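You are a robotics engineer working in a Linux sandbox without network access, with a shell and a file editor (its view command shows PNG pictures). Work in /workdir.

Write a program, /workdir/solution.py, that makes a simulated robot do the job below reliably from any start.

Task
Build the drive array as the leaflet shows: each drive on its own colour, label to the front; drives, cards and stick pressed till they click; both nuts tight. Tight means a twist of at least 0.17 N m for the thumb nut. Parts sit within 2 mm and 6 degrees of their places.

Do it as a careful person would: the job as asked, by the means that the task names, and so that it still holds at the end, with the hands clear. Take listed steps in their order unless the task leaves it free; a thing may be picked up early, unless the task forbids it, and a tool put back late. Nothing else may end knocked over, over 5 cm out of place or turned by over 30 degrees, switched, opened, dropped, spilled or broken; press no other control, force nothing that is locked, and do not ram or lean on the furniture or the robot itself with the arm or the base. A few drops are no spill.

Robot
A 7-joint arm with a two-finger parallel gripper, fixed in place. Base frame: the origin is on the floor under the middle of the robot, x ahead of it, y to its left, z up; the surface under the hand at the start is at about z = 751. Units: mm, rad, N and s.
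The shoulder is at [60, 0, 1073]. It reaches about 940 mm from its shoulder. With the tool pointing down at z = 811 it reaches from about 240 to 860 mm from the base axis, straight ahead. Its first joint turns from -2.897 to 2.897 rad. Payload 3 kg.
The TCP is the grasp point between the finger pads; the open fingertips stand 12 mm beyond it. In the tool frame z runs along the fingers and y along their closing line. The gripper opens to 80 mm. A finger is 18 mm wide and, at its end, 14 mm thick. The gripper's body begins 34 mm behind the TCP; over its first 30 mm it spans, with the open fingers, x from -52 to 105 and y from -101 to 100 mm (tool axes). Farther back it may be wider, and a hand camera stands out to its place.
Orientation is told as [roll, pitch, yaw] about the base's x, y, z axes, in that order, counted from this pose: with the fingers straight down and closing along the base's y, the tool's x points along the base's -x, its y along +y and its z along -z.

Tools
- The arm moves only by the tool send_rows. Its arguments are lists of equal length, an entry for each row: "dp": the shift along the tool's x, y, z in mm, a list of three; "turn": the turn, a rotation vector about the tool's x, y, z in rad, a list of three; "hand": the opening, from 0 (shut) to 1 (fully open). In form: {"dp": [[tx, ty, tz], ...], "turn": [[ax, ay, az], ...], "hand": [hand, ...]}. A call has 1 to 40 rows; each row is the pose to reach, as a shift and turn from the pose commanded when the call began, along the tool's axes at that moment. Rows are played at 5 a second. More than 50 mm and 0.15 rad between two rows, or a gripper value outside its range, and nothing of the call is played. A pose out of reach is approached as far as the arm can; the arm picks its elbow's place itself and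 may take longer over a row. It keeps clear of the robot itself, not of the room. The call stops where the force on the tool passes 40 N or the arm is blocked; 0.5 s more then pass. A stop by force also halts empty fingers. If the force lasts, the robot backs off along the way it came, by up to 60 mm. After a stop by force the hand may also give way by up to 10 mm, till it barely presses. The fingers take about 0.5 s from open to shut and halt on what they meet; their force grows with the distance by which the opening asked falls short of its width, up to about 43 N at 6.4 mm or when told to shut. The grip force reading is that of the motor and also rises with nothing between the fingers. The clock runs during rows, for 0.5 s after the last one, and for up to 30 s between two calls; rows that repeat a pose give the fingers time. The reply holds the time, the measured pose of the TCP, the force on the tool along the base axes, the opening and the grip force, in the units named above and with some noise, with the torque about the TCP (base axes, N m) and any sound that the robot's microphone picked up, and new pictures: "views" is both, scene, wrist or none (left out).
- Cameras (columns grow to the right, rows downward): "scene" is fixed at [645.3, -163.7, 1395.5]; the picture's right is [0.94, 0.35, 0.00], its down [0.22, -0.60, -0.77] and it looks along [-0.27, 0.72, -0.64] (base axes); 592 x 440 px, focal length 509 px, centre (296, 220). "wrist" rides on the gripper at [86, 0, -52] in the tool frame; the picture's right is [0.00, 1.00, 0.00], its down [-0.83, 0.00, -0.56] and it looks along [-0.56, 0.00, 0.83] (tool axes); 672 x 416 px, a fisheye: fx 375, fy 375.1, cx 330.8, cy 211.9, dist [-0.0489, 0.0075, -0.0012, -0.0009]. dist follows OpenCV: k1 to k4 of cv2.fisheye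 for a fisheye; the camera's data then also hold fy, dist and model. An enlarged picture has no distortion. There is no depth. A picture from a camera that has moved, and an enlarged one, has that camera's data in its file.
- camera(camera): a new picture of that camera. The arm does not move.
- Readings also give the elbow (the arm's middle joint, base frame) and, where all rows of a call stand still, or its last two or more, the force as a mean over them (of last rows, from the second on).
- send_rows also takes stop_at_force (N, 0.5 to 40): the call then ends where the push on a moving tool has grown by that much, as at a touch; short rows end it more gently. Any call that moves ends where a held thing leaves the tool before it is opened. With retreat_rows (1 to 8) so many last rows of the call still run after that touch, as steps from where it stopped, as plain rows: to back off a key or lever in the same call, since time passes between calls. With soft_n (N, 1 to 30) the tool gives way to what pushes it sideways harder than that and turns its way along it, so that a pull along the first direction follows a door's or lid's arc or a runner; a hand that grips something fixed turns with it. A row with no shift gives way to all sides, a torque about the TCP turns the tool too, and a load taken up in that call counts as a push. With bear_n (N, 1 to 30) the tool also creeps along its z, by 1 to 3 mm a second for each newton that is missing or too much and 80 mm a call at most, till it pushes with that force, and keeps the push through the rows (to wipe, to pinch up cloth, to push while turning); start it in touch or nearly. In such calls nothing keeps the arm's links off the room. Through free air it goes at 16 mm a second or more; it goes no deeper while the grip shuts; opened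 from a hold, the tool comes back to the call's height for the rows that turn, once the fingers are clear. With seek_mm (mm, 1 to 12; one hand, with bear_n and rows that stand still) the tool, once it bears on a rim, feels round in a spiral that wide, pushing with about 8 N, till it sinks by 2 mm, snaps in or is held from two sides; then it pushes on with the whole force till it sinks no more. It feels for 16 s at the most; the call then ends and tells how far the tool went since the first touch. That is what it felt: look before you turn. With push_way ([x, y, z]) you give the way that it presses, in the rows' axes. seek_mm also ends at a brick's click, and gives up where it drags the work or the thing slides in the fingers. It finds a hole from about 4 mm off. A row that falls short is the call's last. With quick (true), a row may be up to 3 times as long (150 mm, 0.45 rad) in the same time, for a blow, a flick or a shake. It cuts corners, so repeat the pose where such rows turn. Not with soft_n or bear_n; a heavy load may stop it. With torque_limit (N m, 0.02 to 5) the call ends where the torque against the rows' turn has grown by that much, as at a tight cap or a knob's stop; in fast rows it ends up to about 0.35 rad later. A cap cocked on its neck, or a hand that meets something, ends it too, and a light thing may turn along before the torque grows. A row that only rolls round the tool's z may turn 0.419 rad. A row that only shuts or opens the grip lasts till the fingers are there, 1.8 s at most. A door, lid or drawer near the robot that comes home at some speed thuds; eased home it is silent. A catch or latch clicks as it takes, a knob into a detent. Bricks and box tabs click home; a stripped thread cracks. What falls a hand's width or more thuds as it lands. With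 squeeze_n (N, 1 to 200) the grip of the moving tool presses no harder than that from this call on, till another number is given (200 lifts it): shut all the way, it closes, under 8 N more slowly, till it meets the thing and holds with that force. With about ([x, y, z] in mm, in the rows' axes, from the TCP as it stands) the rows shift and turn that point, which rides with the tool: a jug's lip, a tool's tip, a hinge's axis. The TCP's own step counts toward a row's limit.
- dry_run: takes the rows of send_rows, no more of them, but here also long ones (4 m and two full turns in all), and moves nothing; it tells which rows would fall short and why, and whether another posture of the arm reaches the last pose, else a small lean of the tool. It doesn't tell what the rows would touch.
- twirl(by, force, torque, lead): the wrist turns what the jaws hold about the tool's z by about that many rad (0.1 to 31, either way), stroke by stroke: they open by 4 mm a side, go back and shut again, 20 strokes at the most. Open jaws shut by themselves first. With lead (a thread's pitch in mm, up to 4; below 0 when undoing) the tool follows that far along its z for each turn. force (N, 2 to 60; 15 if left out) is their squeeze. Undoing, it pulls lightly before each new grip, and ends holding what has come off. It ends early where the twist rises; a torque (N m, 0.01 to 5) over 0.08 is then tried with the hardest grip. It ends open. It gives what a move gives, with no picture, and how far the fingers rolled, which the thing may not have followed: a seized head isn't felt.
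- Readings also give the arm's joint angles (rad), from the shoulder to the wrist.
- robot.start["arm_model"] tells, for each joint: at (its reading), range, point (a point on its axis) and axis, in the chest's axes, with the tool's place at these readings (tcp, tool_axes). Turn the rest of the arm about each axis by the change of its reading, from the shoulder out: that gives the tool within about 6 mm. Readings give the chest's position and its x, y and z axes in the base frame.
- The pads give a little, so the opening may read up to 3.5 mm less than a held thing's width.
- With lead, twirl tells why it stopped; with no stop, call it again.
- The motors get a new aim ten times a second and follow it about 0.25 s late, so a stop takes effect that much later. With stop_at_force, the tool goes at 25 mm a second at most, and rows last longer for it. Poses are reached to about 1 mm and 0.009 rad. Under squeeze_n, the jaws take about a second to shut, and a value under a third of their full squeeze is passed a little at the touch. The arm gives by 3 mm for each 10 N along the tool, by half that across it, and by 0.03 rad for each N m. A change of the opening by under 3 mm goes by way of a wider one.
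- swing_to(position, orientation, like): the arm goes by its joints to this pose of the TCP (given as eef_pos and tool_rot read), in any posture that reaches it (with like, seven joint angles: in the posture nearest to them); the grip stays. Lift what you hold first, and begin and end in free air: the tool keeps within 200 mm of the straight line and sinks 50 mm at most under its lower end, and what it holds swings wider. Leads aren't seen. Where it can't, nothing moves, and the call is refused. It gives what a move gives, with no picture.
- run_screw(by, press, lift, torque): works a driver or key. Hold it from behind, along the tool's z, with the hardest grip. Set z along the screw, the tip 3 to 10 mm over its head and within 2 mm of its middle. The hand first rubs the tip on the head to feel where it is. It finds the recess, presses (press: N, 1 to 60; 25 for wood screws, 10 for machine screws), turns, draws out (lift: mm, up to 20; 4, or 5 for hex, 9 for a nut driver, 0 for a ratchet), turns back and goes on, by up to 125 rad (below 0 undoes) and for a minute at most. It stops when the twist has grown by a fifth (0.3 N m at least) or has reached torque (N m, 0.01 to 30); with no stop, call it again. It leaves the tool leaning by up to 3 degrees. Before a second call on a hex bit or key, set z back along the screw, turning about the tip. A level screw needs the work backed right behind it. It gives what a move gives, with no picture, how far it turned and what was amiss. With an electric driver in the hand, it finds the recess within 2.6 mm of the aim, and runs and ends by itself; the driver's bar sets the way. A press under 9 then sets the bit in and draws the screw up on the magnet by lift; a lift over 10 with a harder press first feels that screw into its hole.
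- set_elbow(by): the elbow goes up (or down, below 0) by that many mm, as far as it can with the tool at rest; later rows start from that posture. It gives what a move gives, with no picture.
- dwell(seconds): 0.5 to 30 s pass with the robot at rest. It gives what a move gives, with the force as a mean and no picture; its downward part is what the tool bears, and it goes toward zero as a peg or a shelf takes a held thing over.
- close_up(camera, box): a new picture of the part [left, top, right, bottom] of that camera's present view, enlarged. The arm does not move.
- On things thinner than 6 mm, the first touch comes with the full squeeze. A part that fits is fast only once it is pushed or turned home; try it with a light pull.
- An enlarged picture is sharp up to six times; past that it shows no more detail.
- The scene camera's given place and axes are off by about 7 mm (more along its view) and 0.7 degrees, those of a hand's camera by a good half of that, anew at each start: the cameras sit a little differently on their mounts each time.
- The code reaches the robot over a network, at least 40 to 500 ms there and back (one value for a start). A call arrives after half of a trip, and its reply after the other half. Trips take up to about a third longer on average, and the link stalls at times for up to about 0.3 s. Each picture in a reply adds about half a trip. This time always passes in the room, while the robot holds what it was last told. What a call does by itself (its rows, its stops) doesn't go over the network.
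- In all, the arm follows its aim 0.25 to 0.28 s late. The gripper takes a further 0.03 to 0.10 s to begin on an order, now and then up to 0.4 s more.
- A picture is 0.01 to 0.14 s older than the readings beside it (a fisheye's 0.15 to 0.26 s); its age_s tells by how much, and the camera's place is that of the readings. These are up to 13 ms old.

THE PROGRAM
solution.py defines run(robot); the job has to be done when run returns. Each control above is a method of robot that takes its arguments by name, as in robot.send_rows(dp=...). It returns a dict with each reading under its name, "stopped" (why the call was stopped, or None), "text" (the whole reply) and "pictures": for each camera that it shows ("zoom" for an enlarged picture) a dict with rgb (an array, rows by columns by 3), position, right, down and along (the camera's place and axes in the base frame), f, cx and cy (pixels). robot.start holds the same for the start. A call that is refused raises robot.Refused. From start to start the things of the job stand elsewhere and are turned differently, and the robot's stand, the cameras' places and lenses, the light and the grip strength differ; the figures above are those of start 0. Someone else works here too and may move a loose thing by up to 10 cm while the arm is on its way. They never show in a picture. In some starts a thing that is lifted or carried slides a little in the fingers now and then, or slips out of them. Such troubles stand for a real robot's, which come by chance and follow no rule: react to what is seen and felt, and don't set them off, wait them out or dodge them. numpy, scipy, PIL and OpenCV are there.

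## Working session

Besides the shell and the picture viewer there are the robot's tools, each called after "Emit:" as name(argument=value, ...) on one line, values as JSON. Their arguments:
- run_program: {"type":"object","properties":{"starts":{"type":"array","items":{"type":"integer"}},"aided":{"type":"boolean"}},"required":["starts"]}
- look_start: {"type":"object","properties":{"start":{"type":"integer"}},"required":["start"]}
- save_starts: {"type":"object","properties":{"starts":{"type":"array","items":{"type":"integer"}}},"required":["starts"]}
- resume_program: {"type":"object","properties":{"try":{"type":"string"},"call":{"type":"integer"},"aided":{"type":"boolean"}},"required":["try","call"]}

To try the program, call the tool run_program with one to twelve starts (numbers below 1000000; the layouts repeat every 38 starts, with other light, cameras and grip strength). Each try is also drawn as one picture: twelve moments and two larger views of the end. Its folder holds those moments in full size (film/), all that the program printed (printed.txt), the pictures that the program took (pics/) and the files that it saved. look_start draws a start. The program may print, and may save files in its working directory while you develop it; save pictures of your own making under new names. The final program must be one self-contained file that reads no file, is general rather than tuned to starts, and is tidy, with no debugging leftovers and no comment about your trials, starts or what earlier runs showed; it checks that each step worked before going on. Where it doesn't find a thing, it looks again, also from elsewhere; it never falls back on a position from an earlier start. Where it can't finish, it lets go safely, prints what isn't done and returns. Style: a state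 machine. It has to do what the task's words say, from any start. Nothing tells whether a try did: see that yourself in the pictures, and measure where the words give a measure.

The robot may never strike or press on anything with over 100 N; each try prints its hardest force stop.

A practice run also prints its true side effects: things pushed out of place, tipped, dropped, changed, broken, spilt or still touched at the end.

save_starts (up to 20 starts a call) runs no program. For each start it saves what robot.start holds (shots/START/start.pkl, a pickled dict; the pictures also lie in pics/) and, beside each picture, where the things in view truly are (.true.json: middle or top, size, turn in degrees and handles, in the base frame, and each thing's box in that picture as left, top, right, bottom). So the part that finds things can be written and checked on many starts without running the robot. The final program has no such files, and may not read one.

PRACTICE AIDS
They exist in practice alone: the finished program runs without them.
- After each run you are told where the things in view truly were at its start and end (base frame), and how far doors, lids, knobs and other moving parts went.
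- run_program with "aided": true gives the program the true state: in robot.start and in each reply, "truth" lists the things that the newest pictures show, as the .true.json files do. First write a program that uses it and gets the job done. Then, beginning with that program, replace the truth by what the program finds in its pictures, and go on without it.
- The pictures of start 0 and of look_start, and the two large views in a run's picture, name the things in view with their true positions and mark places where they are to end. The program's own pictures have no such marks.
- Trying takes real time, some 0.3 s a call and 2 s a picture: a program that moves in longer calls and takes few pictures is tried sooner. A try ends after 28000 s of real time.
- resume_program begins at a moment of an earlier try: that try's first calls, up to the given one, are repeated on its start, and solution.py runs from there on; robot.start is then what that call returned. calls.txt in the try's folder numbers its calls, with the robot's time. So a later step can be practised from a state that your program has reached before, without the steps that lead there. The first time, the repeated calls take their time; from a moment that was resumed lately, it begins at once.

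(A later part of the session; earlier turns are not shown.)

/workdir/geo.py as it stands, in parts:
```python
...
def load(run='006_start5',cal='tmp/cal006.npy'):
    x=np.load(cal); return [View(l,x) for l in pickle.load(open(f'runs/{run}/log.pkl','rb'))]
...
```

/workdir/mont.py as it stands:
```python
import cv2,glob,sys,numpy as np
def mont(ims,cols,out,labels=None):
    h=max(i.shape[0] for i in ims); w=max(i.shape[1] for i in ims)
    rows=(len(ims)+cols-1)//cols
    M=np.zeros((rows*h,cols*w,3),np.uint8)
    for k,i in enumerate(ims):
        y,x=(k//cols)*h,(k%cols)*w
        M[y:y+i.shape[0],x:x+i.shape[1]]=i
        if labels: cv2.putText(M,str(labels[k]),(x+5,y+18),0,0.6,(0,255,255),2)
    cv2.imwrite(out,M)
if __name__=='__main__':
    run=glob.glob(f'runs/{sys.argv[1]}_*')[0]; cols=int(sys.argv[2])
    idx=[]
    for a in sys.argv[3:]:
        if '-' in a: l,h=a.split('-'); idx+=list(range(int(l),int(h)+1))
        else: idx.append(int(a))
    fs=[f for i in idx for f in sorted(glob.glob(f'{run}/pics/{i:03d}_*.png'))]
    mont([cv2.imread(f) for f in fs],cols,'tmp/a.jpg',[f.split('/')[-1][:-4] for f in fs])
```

View /workdir/tmp/a.png

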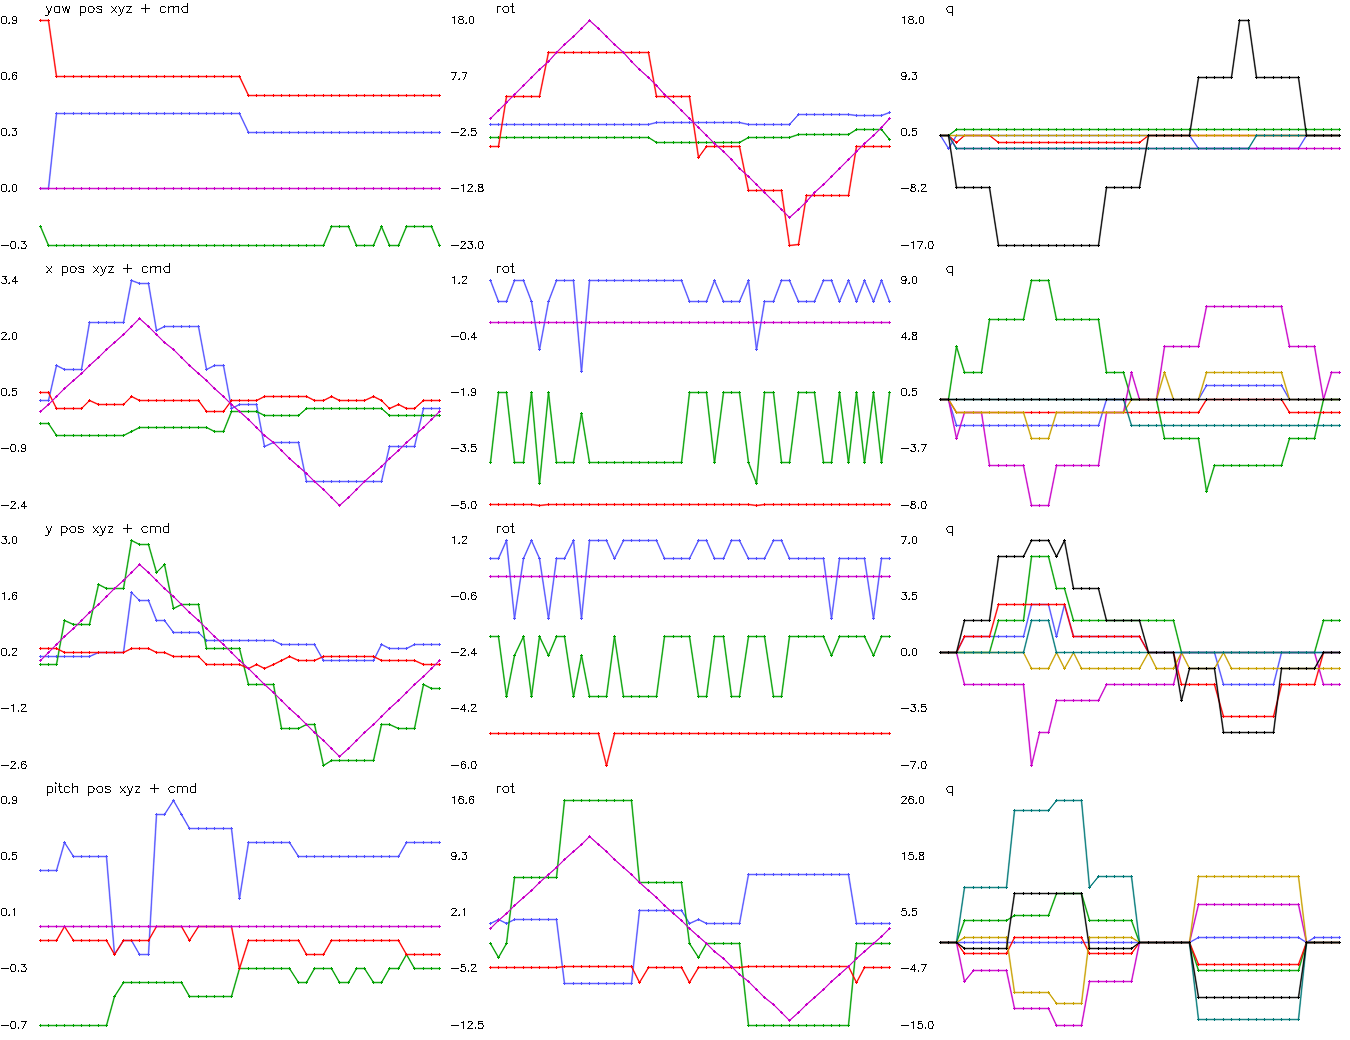

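```bash
cd /workdir
mkdir -p src; cat > src/10_head.py <<'EOF'
"""Builds the drive array that the leaflet shows.

Every part is found by fitting the edges of its model to pictures of the hand camera, which is
first calibrated on the chassis.  A grip is chosen that is free at the part's stand and at its
seat, the part is measured again in the fingers, and it is set in by feel.  A state machine
(class Job) takes the parts in the leaflet's order and checks every step before the next.

Units are mm, rad and N.  Poses are 4x4 matrices in the base frame.  A part's own frame has its
origin in the middle of its foot, with z up.
"""
import itertools
from collections import namedtuple

import cv2
import numpy as np
from scipy.optimize import least_squares
from scipy.spatial.transform import Rotation

UP = np.array([0.0, 0.0, 1.0])
TOOL_DOWN = np.diag([-1.0, 1.0, -1.0])


# ----------------------------------------------------------------------------- geometry

def rot(vector):
    return cv2.Rodrigues(np.asarray(vector, float))[0]


def rotvec(R):
    return Rotation.from_matrix(R).as_rotvec()


def frame(position=(0, 0, 0), R=np.eye(3)):
    T = np.eye(4)
    T[:3, :3], T[:3, 3] = R, position
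    return T


def flat(x=0.0, y=0.0, z=0.0, yaw=0.0):
    return frame((x, y, z), rot(UP * yaw))


def inverse(T):
    return frame(-T[:3, :3].T @ T[:3, 3], T[:3, :3].T)


def apply(T, points):
    return np.asarray(points, float) @ T[:3, :3].T + T[:3, 3]


def shifted(T, by):
    return frame(T[:3, 3] + by, T[:3, :3])


def raised(T, by):
    return shifted(T, UP * by)


def yaw_of(T):
    return np.arctan2(T[1, 0], T[0, 0])


def lean_of(T):
    return np.arccos(min(1.0, abs(T[2, 2])))


def angle_between(A, B):
    return np.linalg.norm(rotvec(A[:3, :3].T @ B[:3, :3]))


def distance(A, B):
    return np.linalg.norm(A[:3, 3] - B[:3, 3])


def unit(v):
    return v / (np.linalg.norm(v, axis=-1, keepdims=True) + 1e-12)


def wrapped(angle, period=2 * np.pi):
    return (angle + period / 2) % period - period / 2


def spaced(low, high, step):
    return np.linspace(low, high, max(2, int(np.ceil((high - low) / step)) + 1))

EOF
cat > src/20_models.py <<'EOF'

# ----------------------------------------------------------------------------- models

class Solid:
    """An upright block; `corner` rounds its upright edges and `bevel` its level ones."""

    def __init__(self, sx, sy, z0, z1, x=0.0, y=0.0, corner=0.0, bevel=0.0):
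        self.middle = np.array([x, y, (z0 + z1) / 2])
        self.half = np.array([sx, sy, z1 - z0]) / 2
        self.corner, self.bevel = corner, bevel

    def vertices(self):
        rings = []
        for a in np.linspace(0, np.pi / 2, 4 if self.bevel else 1):
            inset, rise = self.bevel * (1 - np.cos(a)), self.half[2] - self.bevel * (1 - np.sin(a))
            sx, sy = 2 * (self.half[:2] - inset)
            rings += [rounded(sx, sy, z, corner=max(0.0, self.corner - inset)) for z in (-rise, rise)]
        return np.vstack(rings) + self.middle

    def gap(self, points):
        """Distance of points from the block, below zero inside it."""
        d = np.abs(points - self.middle) - self.half
        d2 = d[..., :2] + self.corner
        side = np.linalg.norm(np.maximum(d2, 0), axis=-1) + np.minimum(d2.max(-1), 0) - self.corner
        d = np.stack([side, d[..., 2]], -1)
        return np.linalg.norm(np.maximum(d, 0), axis=-1) + np.minimum(d.max(-1), 0)

    def hides(self, eye, points, margin):
        """Whether the block, grown by margin, lies between the eye and each point."""
        half = self.half + margin
        half[:2] -= 0.3 * self.corner * (margin < 0)
        way = points - eye
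        way = np.where(np.abs(way) < 1e-9, 1e-9, way)
        a, b = (self.middle - half - eye) / way, (self.middle + half - eye) / way
        enter, leave = np.minimum(a, b).max(-1), np.maximum(a, b).min(-1)
        return (enter < leave) & (enter < 1) & (leave > 0)


def disc(diameter, z0, z1, x=0.0, y=0.0, bevel=0.0):
    return Solid(diameter, diameter, z0, z1, x, y, diameter / 2, bevel)


def rounded(sx, sy, z, x=0.0, y=0.0, corner=0.0):
    """The corners of a level rectangle, rounded if asked."""
    points = []
    steps = np.linspace(0, np.pi / 2, 1 if corner == 0 else 4 if corner < 5 else 9)
    for k, (u, v) in enumerate(((1, 1), (-1, 1), (-1, -1), (1, -1))):
        for a in steps + k * np.pi / 2:
            points.append([x + u * (sx / 2 - corner) + corner * np.cos(a),
                           y + v * (sy / 2 - corner) + corner * np.sin(a), z])
    return np.array(points)


def circle(diameter, z, x=0.0, y=0.0):
    a = np.arange(16) * np.pi / 8
    r = diameter / 2 * 1.013
    return np.c_[x + r * np.cos(a), y + r * np.sin(a), np.full(16, z)]


def loop(points, normal=UP):
    """Edges (start, end, normals of the two faces beside it) round a flat figure."""
    return [(a, b, normal, normal) for a, b in zip(points, np.roll(points, -1, 0))]


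def block_edges(solid):
    edges, axes = [], np.eye(3)
    for k, u, v in itertools.product(range(3), (-1, 1), (-1, 1)):
        n1, n2 = u * axes[(k + 1) % 3], v * axes[(k + 2) % 3]
        mid = solid.middle + (n1 + n2) * solid.half
        edges.append((mid - axes[k] * solid.half, mid + axes[k] * solid.half, n1, n2))
    return edges


def cut(starts, ends, step):
    """Cuts segments into pieces: their middles, their spans and the segments they stem from."""
    length = np.linalg.norm(ends - starts, axis=1)
    count = np.where(length > 0.25, np.ceil(length / step), 0).astype(int)
    source = np.repeat(np.arange(len(starts)), count)
    place = np.arange(len(source)) - np.repeat(np.cumsum(count) - count, count) + 0.5
    span = (ends - starts)[source] / count[source, None]
    return starts[source] + span * place[:, None], span, source


class Model:
    """solids: what takes up room; edges: sharp lines; curved: solids seen by their outline."""

    def __init__(self, solids, edges=(), curved=(), step=5.0):
        self.solids, self.step = list(solids), step
        self.curved = [s.vertices() for s in curved]
        self.corners = np.vstack([s.vertices() for s in solids])
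        self.height = self.corners[:, 2].max()
        self.middle = UP * self.height / 2
        self.radius = np.linalg.norm(self.corners - self.middle, axis=1).max()
        edges = np.array(edges, float).reshape(-1, 4, 3)
        self.points, self.spans, source = cut(edges[:, 0], edges[:, 1], step)
        self.normals = edges[source, 2:]

    def seen_edges(self, eye):
        """Middles and spans of the edge pieces that an eye in the model's frame can see."""
        facing = np.einsum('nkj,nj->nk', self.normals, unit(eye - self.points)).max(1) > 0.03
        points, spans = [self.points[facing]], [self.spans[facing]]
        for vertices in self.curved:
            along = unit(vertices.mean(0) - eye)
            side = unit(np.cross(along, [0.3, 0.5, 0.1]))
            v = (vertices - eye) @ np.array([side, np.cross(along, side), along]).T
            hull = vertices[cv2.convexHull(np.float32(v[:, :2] / v[:, 2:] * 1e3), returnPoints=False)[:, 0]]
            p, s, _ = cut(hull, np.roll(hull, -1, 0), self.step)
            points.append(p)
            spans.append(s)
        points, spans = np.vstack(points), np.vstack(spans)
        hidden = np.any([s.hides(eye, points, -0.25) for s in self.solids], axis=0)
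        return points[~hidden], spans[~hidden]


BOARD, POST_X, POST_TOP = 14.0, 43.2, 148.0
BAYS = {'red': -36.0, 'yellow': -12.0, 'green': 12.0, 'blue': 36.0}


def chassis_model():
    sockets = [(8.1, 74.3, 19.1, -108, 24), (8.7, 77.1, 22.1, -72, 0), (17.1, 9.4, 25.4, 95, -48)]
    frames = [(22.4, 38.8, 22, -107.3, -37.6), (29.8, 64.8, 24, 79.5, 14.5), (10.8, 64.8, 24, 110.4, 14.5),
              (23.8, 99, 18, -40.8, 0), (23.8, 99, 18, 40.8, 0)]
    pads = [(53.9, 12.9, 20, 0, y) for y in BAYS.values()]
    solids = [Solid(250, 132, 0, BOARD - 0.5)] + [disc(6, BOARD, POST_TOP, x) for x in (-POST_X, POST_X)]
    solids += [Solid(sx, sy, BOARD, z, x, y) for sx, sy, z, x, y in sockets + frames + pads]
    edges = [e for figure in sockets + pads for e in loop(rounded(*figure))]
    edges += [e for y in BAYS.values() for e in loop(rounded(44, 2.9, 20.1, 0, y))]
    return Model(solids, edges, solids[1:3], step=7)


def comb_model():
    """The origin lies under the hole, and the teeth point along +x."""
    back, floor, tip = -7.7, 5.5, 12.3
    figure = [(back, -48), (tip, -48)]
    for y in BAYS.values():
        figure += [(tip, y - 7.55), (floor, y - 7.55), (floor, y + 7.55), (tip, y + 7.55)]
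    figure += [(tip, 48), (back, 48)]
    body = Solid(tip - back, 96, 0, 60, (tip + back) / 2)
    sides = [e for e in block_edges(body) if min(e[0][2], e[1][2]) < 59 and (e[0][2] != e[1][2] or e[0][0] < 0)]
    return Model([body], loop(np.array([(x, y, 60) for x, y in figure])) + loop(circle(7.2, 60)) + sides)


def card_model():
    """The heat sink is on the -x side."""
    board, tab, sink = Solid(1.6, 92, 8, 64), Solid(1.6, 70, 0, 8), Solid(8.2, 32, 19, 45, -4.9)
    fins = [(np.array([-9, y, 19]), np.array([-9, y, 45]), [-1, 0, 0], [0, np.sign(y), 0]) for y in (-16, 16)]
    return Model([board, tab, sink], block_edges(board) + fins)


def drive_model():
    """The label is on the -y side."""
    body, cap = Solid(69.8, 9.6, 0, 102), Solid(68, 10, 102, 110, corner=1, bevel=1)
    return Model([body, cap], [e for e in block_edges(body) if min(e[0][2], e[1][2]) < 100], [cap])


def plate_model():
    sheet, handle = Solid(106, 99.4, 0, 4), Solid(14, 60, 4, 20, corner=2, bevel=1)
    holes = [e for x in (-POST_X, POST_X) for e in loop(circle(7.5, 4, x))]
    return Model([sheet, handle], loop(rounded(106, 99.4, 4)) + holes, [handle], step=7)


def block_model(*size):
    body = Solid(*size)
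    return Model([body], block_edges(body))


def curved_model(solids, edges=(), others=()):
    return Model(list(solids) + list(others), edges, solids, step=3)


MODELS = {
    'chassis': chassis_model(),
    'battery': curved_model([Solid(18, 34, 0, 42, corner=3.5, bevel=1)], loop(rounded(12, 27, 42, corner=2))),
    'memory': block_model(1.4, 68, 0, 30),
    'card': card_model(),
    'filter': block_model(6, 60, 0, 60),
    'stick': curved_model([Solid(17, 8, 12, 48, corner=2.5, bevel=1.5)], others=[Solid(12, 4.5, 0, 12)]),
    'fan': block_model(25, 60, 0, 60),
    'comb': comb_model(),
    'sleeve': curved_model([disc(15, 0, 57)], loop(circle(15, 57)) + loop(circle(7.2, 57))),
    'drive': drive_model(),
    'plate': plate_model(),
    'nut': curved_model([disc(24, 8, 20), disc(15, 0, 8)], loop(circle(6.2, 20))),
}

EOF
cat > src/30_vision.py <<'EOF'

# ----------------------------------------------------------------------------- pictures and fitting

CAMERA_PLACE = np.array([86.39, 0.0, -52.1])
CAMERA_AXES = np.array([[0, 1, 0], [-0.8269, 0, -0.5624], [-0.5624, 0, 0.8269]])


class Picture:
    """A picture with its camera; tool and opening are those of the moment it was taken."""

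    def __init__(self, data, tool=np.eye(4), opening=80.0, mount=np.zeros(6)):
        self.rgb = np.asarray(data['rgb'])
        self.size = np.array(self.rgb.shape[1::-1])
        self.f = np.array([data['f'], data.get('fy', data['f'])])
        self.centre = np.array([data['cx'], data['cy']]) - 0.5
        self.dist = data.get('dist') if data.get('model') == 'fisheye' else None
        self.given = np.array(data['position'], float), np.array([data[k] for k in ('right', 'down', 'along')], float)
        self.tool, self.opening = tool, opening
        self.tone = cv2.GaussianBlur(np.sqrt(np.float32(self.rgb) + 4), (0, 0), 0.8)
        self.correct(mount)

    def correct(self, mount):
        """mount: how the camera truly sits, as shift (mm) and turn (mrad) in the tool's axes."""
        R = self.tool[:3, :3]
        self.eye = self.given[0] + R @ mount[:3]
        self.axes = self.given[1] @ rot(R @ mount[3:] / 1000).T

    def project(self, points):
        return self.pixels((points - self.eye) @ self.axes.T)

    def pixels(self, v):
        if self.dist is None:
            return v[..., :2] / np.maximum(v[..., 2:], 1e-3) * self.f + self.centre
        r = np.linalg.norm(v[..., :2], axis=-1, keepdims=True) + 1e-9
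        a = np.minimum(np.arctan2(r, v[..., 2:]), 1.4)
        return v[..., :2] / r * a * np.polyval([*self.dist[::-1], 1], a * a) * self.f + self.centre

    def inside(self, pixels, border=2):
        return ((pixels > border) & (pixels < self.size - 1 - border)).all(-1)

    def unhidden(self, points, others=()):
        """Which points are hidden neither by the fingers nor by the (model, pose) pairs."""
        clear = np.ones(points.shape[:-1], bool)
        for solids, pose in [(finger_solids(self.opening), self.tool)] + [(m.solids, T) for m, T in others]:
            back = inverse(pose)
            eye, local = apply(back, self.eye), apply(back, points)
            for solid in solids:
                clear &= ~solid.hides(eye, local, 0.6)
        return clear


def finger_solids(opening):
    solids = [Solid(44, 204, -100, -34)]
    for side in (-1, 1):
        solids += [Solid(18, 14.5, -6, 12, 0, side * (opening / 2 + 7.25)),
                   Solid(19.5, 14, -14, -6, 0, side * (opening / 2 + 13)),
                   Solid(21, 17, -34, -14, 0, side * (opening / 2 + 18))]
    return solids


def sample(image, pixels):
    grid = np.float32(pixels).reshape(len(pixels), -1, 2)
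    values = cv2.remap(image, grid[..., 0], grid[..., 1], cv2.INTER_LINEAR, borderMode=cv2.BORDER_REPLICATE)
    return values.reshape(pixels.shape[:-1] + image.shape[2:])


class Edges:
    """A model's edge pieces in one picture, with the strength of the colour step across each."""
    STEP = 0.5

    def __init__(self, picture, model, pose, reach, others=(), floor=-1.0):
        points, spans = model.seen_edges(apply(inverse(pose), picture.eye))
        world = apply(pose, points)
        pixel = picture.project(world)
        along = picture.project(apply(pose, points + spans / 2)) - picture.project(apply(pose, points - spans / 2))
        length = np.linalg.norm(along, axis=1)
        keep = picture.inside(pixel, 5) & picture.unhidden(world, others) & (points[:, 2] > floor) & (length > 1)
        self.picture, self.points, self.pixel = picture, points[keep], pixel[keep]
        self.normal = unit(along[keep])[:, ::-1] * [1, -1]
        self.scale = picture.f[0] / np.linalg.norm(world[keep] - picture.eye, axis=1)
        self.weight = np.minimum(length[keep] / self.scale / model.step, 1.0)
        if not keep.any():
            self.offsets, self.strength = np.zeros(3), np.zeros((0, 3))
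            return
        n = int(np.clip(reach * self.scale.mean(), 3, 90) / self.STEP)
        self.offsets = np.arange(-n, n + 1) * self.STEP
        across = np.arange(-n - 2, n + 3) * self.STEP
        grid = (self.pixel[:, None, None] + self.normal[:, None, None] * across[None, :, None, None]
                + along[keep][:, None, None] * np.linspace(-0.4, 0.4, 7)[None, None, :, None])
        profile = sample(picture.tone, grid).mean(2)
        self.strength = np.linalg.norm(profile[:, 4:] - profile[:, :-4], axis=-1)

    def shift(self, pose):
        """How far, in pixels, each piece lies from where it was sampled."""
        return ((self.picture.project(apply(pose, self.points)) - self.pixel) * self.normal).sum(1)

    def merit(self, blur):
        """Strength from 0 to 1, only where it peaks, spread over blur pixels."""
        s = np.float32(self.strength)
        crisp = np.maximum(s - cv2.blur(s, (25, 1), borderType=cv2.BORDER_REPLICATE) * 0.8, 0)
        width = 2 * int(blur / self.STEP / 2) + 1
        spread = cv2.dilate(crisp / (crisp + 0.35), np.ones((1, width), np.uint8))
        return cv2.GaussianBlur(spread, (0, 0), sigmaX=0.5 + width / 4, sigmaY=0.01)

    def match(self, window):
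        """Picks the likeliest step within about window mm of each piece."""
        s = self.strength
        peak = np.zeros(s.shape, bool)
        peak[:, 1:-1] = (s[:, 1:-1] > s[:, :-2]) & (s[:, 1:-1] >= s[:, 2:])
        near = np.exp(-0.5 * (self.offsets / np.maximum(window * self.scale, 1.2)[:, None]) ** 2)
        value = peak * s / (s + 0.5) * near
        row, k = np.arange(len(s)), np.clip(value.argmax(1), 1, s.shape[1] - 2)
        a, b, c = s[row, k - 1], s[row, k], s[row, k + 1]
        self.found = self.offsets[k] + self.STEP * np.clip(0.5 * (a - c) / np.minimum(a - 2 * b + c, -1e-6), -1, 1)
        self.trust = (value[row, k] > 0.02) * np.clip((b - 0.08) / 0.5, 0, 1)

    def misfit(self, pose):
        return (self.shift(pose) - self.found) / self.scale


Fit = namedtuple('Fit', 'pose quality edges spread')


def twisted(pose, basis, x, pivot):
    """The pose moved by x along basis (rows: shift and turn about the pivot, in the model's axes)."""
    twist = x @ basis
    R = rot(twist[3:])
    return pose @ frame(twist[:3] + pivot - R @ pivot, R)


def slopes(edges, pose, basis, pivot):
    return np.stack([edges.shift(twisted(pose, basis, x, pivot)) - edges.shift(pose)
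                     for x in np.eye(len(basis)) * 0.01], 1) * 100


def search(sets, pose, basis, pivot, limits):
    """The best of a grid of moves along the first rows of basis."""
    step = max(0.35, np.prod(2 * np.array(limits)) ** (1 / len(limits)) / 9000 ** (1 / len(limits)))
    grid = np.array(list(itertools.product(*[spaced(-v, v, step) for v in limits])))
    basis = basis[:len(limits)]
    score = -0.03 * ((grid / limits) ** 2).sum(1) * sum(e.weight.sum() for e in sets) / 3
    for e in sets:
        merit = e.merit(step * e.scale.mean())
        k = np.rint((grid @ slopes(e, pose, basis, pivot).T - e.offsets[0]) / e.STEP).astype(int)
        score += merit[np.arange(len(merit)), np.clip(k, 0, merit.shape[1] - 1)] @ e.weight
    return twisted(pose, basis, grid[score.argmax()], pivot), step


def fit(pictures, model, pose, basis, limits, doubt, pivot=None, others=(), floor=-1.0):
    """Fits a model to pictures, starting from pose.

    basis: the ways it may move, each scaled to move its edges by about 1 mm.  The first
    len(limits) ways are searched that far; doubt tells how far each way is expected to be off.
    """
    pivot = model.middle if pivot is None else pivot

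    def gather(at, reach):
        sets = [Edges(p, model, at, reach, others, floor) for p in pictures]
        return [e for e in sets if len(e.points)]

    window = 0.5
    while len(limits):
        sets = gather(pose, 1.2 * np.linalg.norm(limits) + 1)
        if not sets:
            break
        pose, step = search(sets, pose, basis, pivot, limits)
        limits = [min(v, 2.5 * step) for v in limits] if step > 0.6 else ()
    start, x = pose, np.zeros(len(basis))
    for window in (0.7, 0.5, 0.35, 0.3):
        sets = gather(pose, 3 * window)
        if not sets:
            return Fit(pose, 0.0, [], np.full(len(basis), 99.0))
        for e in sets:
            e.match(window)
        J = np.vstack([slopes(e, pose, basis, pivot) / e.scale[:, None] for e in sets])
        r = np.concatenate([e.misfit(pose) for e in sets])
        tolerance = np.concatenate([np.maximum(0.6 * window, 0.6 / e.scale) for e in sets])
        w = np.concatenate([e.weight * e.trust for e in sets])
        prior, dx = np.diag(1 / np.square(doubt)), np.zeros(len(basis))
        for _ in range(4):
            agree = 1 / (1 + ((r + J @ dx) / tolerance) ** 2) ** 2
            H = J.T * (w * agree / 0.3 ** 2) @ J + prior
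            dx = -np.linalg.solve(H, J.T @ (w * agree / 0.3 ** 2 * r) + prior @ x)
        x += dx
        pose = twisted(start, basis, x, pivot)
    good = np.abs(r + J @ dx) < 2 * tolerance
    quality = w[good].sum() / max(sum(e.weight.sum() for e in sets), 4.0)
    return Fit(pose, quality, sets, np.sqrt(np.diag(np.linalg.inv(H))))


def free_basis(model):
    """Shift along x and y, turn about z; then shift along z, turn about x and about y."""
    return np.diag([1, 1, 1] + [1 / model.radius] * 3)[[0, 1, 5, 2, 3, 4]]

EOF
cat > build.sh <<'EOF'
#!/bin/bash
# build.sh [dev tail]
cd /workdir; cat src/*.py > core.py; cat core.py $1 > solution.py
EOF
chmod +x build.sh; ./build.sh
cat > dev.py <<'EOF'
import pickle,numpy as np,cv2,json,glob
from core import *
from mont import mont
np.set_printoptions(precision=2,suppress=True,linewidth=200)
def draw(pic,f,model=None,zoom=1.0):
    im=cv2.resize(pic.rgb[...,::-1],None,fx=zoom,fy=zoom,interpolation=cv2.INTER_CUBIC)
    for e in f.edges:
        if e.picture is not pic: continue
        u=(pic.project(apply(f.pose,e.points))+.5)*zoom-.5; r=e.misfit(f.pose)
        for p,n,t,m in zip(u,e.normal,e.trust,r):
            c=(0,255,0) if t>.3 and abs(m)<.36 else (0,0,255) if t>.3 else (255,0,255)
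            d=n[::-1]*[1,-1]*2.5*zoom
            cv2.line(im,tuple(np.int32((p-d)*16)),tuple(np.int32((p+d)*16)),c,1,cv2.LINE_AA,4)
    return im
def load006():
    x=np.load('tmp/cal006.npy'); L=pickle.load(open('runs/006_start5/log.pkl','rb'))
    return [Picture(l['pic'],frame(l['p']+[.19,-.74,.33],l['R']),l['opening'],x[:6]) for l in L]
EOF
cat > t5.py <<'EOF'
from dev import *
import time
P=load006(); d=np.radians; Z=752.2
St=flat(572,-171,Z+6,d(-94))
cases=[('chassis',flat(542,-6,Z,d(4)),[0,3,6,9]),('comb',flat(507,390,Z,d(-62))@flat(-2.3),[38,39,41]),('plate',flat(360,245,Z,d(67)),[42,43,44,45]),('fan',flat(363,61,Z,d(-81)),[46,47,48,49]),
('battery',flat(304,-24,Z,d(-148)),[50,51,52,53]),('nut',flat(426,-165,Z),[54,55,56,57]),('sleeve',flat(403,106,Z),[58,59,60,61]),('card',St@flat(4),[30,31,32,33]),('memory',St@flat(47,25),[30,31,32,33]),('filter',St@flat(91,25),[30,31,32,33]),('stick',St@flat(69,-46),[30,31,32,33]),('drive',flat(469,240,Z+6,d(-94)),[34,35,36,37])]
ims=[]
for k,T,idx in cases:
    m=MODELS[k]; t=time.time()
    f=fit([P[i] for i in idx],m,T,free_basis(m),[5,5,3],[2,2,2,1,1,1],floor=1 if T[2,3]<755 else 14)
    print(k,f.pose[:3,3],np.degrees(rotvec(f.pose[:3,:3])),round(f.quality,2),f.spread,round(time.time()-t,2))
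    for i in idx:
        g=fit([P[i]],m,T,free_basis(m)[:3],[5,5,3],[2,2,2],floor=1 if T[2,3]<755 else 14)
        print('    ',i,apply(inverse(f.pose),apply(g.pose,UP*m.height))-UP*m.height,round(np.degrees(yaw_of(inverse(f.pose)@g.pose)),2),round(g.quality,2))
    i=idx[{'card':2,'memory':1,'filter':1,'stick':1,'drive':3}.get(k,1)]
    u=P[i].project(apply(f.pose,m.corners)); c=(u.min(0)+u.max(0))/2; h=np.ptp(u,axis=0).max()/2+15; z=480/(2*h)
    im=draw(P[i],f,zoom=z); ims.append(cv2.getRectSubPix(im,(480,480),tuple(c*z)))
    pickle.dump(f.pose,open(f'tmp/pose_{k}.pkl','wb'))
mont(ims,4,'tmp/a.jpg')
EOF
python3 t5.py
```

```text
chassis [541.91  -6.54 752.19] [0.06 0.01 4.65] 0.98 [0.02 0.03 0.07 0.03 0.08 0.06] 0.5
     0 [-0.07  0.1   0.01] -0.01 0.98
     3 [0.06 0.24 0.01] -0.04 0.98
     6 [-0.09  0.2   0.01] 0.05 0.97
     9 [0.1  0.02 0.01] 0.01 0.98
comb [506.27 390.85 752.3 ] [ -0.1   -0.05 -61.93] 0.48 [0.09 0.08 0.09 0.13 0.14 0.18] 0.14
     38 [-0.09 -0.15 -0.1 ] -0.04 0.49
     39 [-0.33  0.08 -0.1 ] 0.22 0.52
     41 [ 0.13  0.01 -0.1 ] -0.02 0.56
plate [360.24 244.65 751.88] [ 0.15  0.21 67.05] 0.87 [0.04 0.04 0.07 0.06 0.11 0.1 ] 0.2
     42 [-0.03 -0.01  0.32] 0.01 0.95
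     43 [-0.11  0.19  0.32] -0.01 0.93
     44 [-0.21 -0.16  0.32] 0.05 0.79
     45 [-0.05  0.15  0.32] 0.06 0.85
fan [363.67  60.47 752.63] [ -0.19  -0.54 -80.4 ] 0.84 [0.08 0.07 0.09 0.08 0.1  0.12] 0.1
     46 [ 0.15  0.13 -0.43] 0.04 0.99
     47 [-0.43  0.22 -0.42] 0.07 0.85
     48 [ 0.16  0.03 -0.43] 0.45 0.84
     49 [ 0.04  0.09 -0.43] -0.45 0.96
battery [304.16 -23.67 752.01] [   0.3    -0.15 -148.28] 0.8 [0.09 0.1  0.13 0.1  0.16 0.13] 0.12
     50 [ 0.03 -0.02  0.19] -0.06 0.91
     51 [-0.18  0.73  0.18] -0.35 0.8
     52 [-0.08 -0.24  0.19] -0.47 0.78
     53 [ 0.09 -0.02  0.19] 0.27 0.8
nut [ 426.53 -164.59  752.35] [ 1.77 -1.76 -0.77] 0.86 [0.08 0.08 1.57 0.13 0.22 0.2 ] 0.08
     54 [ 0.16  0.59 -0.16] 0.09 0.91
     55 [-0.03  0.62 -0.15] 2.26 0.79
     56 [ 0.02 -0.07 -0.13] 4.04 1.0
     57 [ 0.11  0.12 -0.14] 0.01 0.89
sleeve [403.27 105.12 752.29] [ 0.15 -0.06  1.64] 0.86 [0.07 0.07 1.83 0.11 0.08 0.09] 0.12
     58 [ 0.16  0.15 -0.09] -0.9 0.79
     59 [-0.1  -0.1  -0.09] -1.6 0.79
     60 [-0.04 -0.08 -0.09] -1.43 0.83
     61 [-0.44  0.16 -0.09] -2.07 0.79
card [ 572.11 -174.93  758.45] [ -0.46  -0.35 -93.77] 0.88 [0.15 0.08 0.07 0.05 0.1  0.26] 0.07
     30 [-0.12 -0.26 -0.25] -0.02 0.93
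     31 [-0.26 -0.05 -0.25] 0.04 1.0
     32 [ 0.27  0.1  -0.25] 0.1 0.82
     33 [-0.06  1.64 -0.25] -0.1 0.78
memory [ 593.66 -220.41  758.17] [ -0.2   -0.25 -93.7 ] 0.91 [0.3  0.16 0.07 0.06 0.12 0.74] 0.04
     30 [-0.08  0.07  0.03] -0.03 0.99
     31 [0.05 0.78 0.02] 0.05 0.93
     32 [ 0.01 -0.09  0.03] -0.02 0.93
     33 [0.06 0.61 0.02] -0.04 0.84
filter [ 591.16 -264.48  758.07] [ -0.3   -0.2  -93.78] 0.95 [0.13 0.09 0.09 0.06 0.12 0.19] 0.06
     30 [-0.04 -0.25  0.13] -0.0 0.96
     31 [ 0.09 -0.02  0.13] 0.03 1.0
     32 [-0.17 -0.39  0.13] 0.07 0.83
     33 [ 0.04 -0.02  0.13] -0.0 0.84
stick [ 521.74 -237.51  757.98] [  0.39   0.61 -93.67] 0.89 [0.19 0.09 0.3  0.17 0.13 0.27] 0.05
     30 [-0.21 -0.04  0.23] 0.24 0.86
     31 [-0.4   0.02  0.22] -1.26 1.0
     32 [-0.48 -0.04  0.22] 1.0 1.0
     33 [ 0.02 -0.16  0.23] -0.53 0.71
drive [469.51 239.16 757.92] [ -0.     0.15 -93.47] 0.61 [0.1  0.07 0.12 0.13 0.1  0.22] 0.17
     34 [-1.2   0.23  0.28] -0.42 0.83
     35 [ 0.47 -0.16  0.28] 0.72 0.69
     36 [-2.9  -0.    0.28] -1.8 0.65
     37 [-0.3  -0.54  0.28] -1.84 0.51
```

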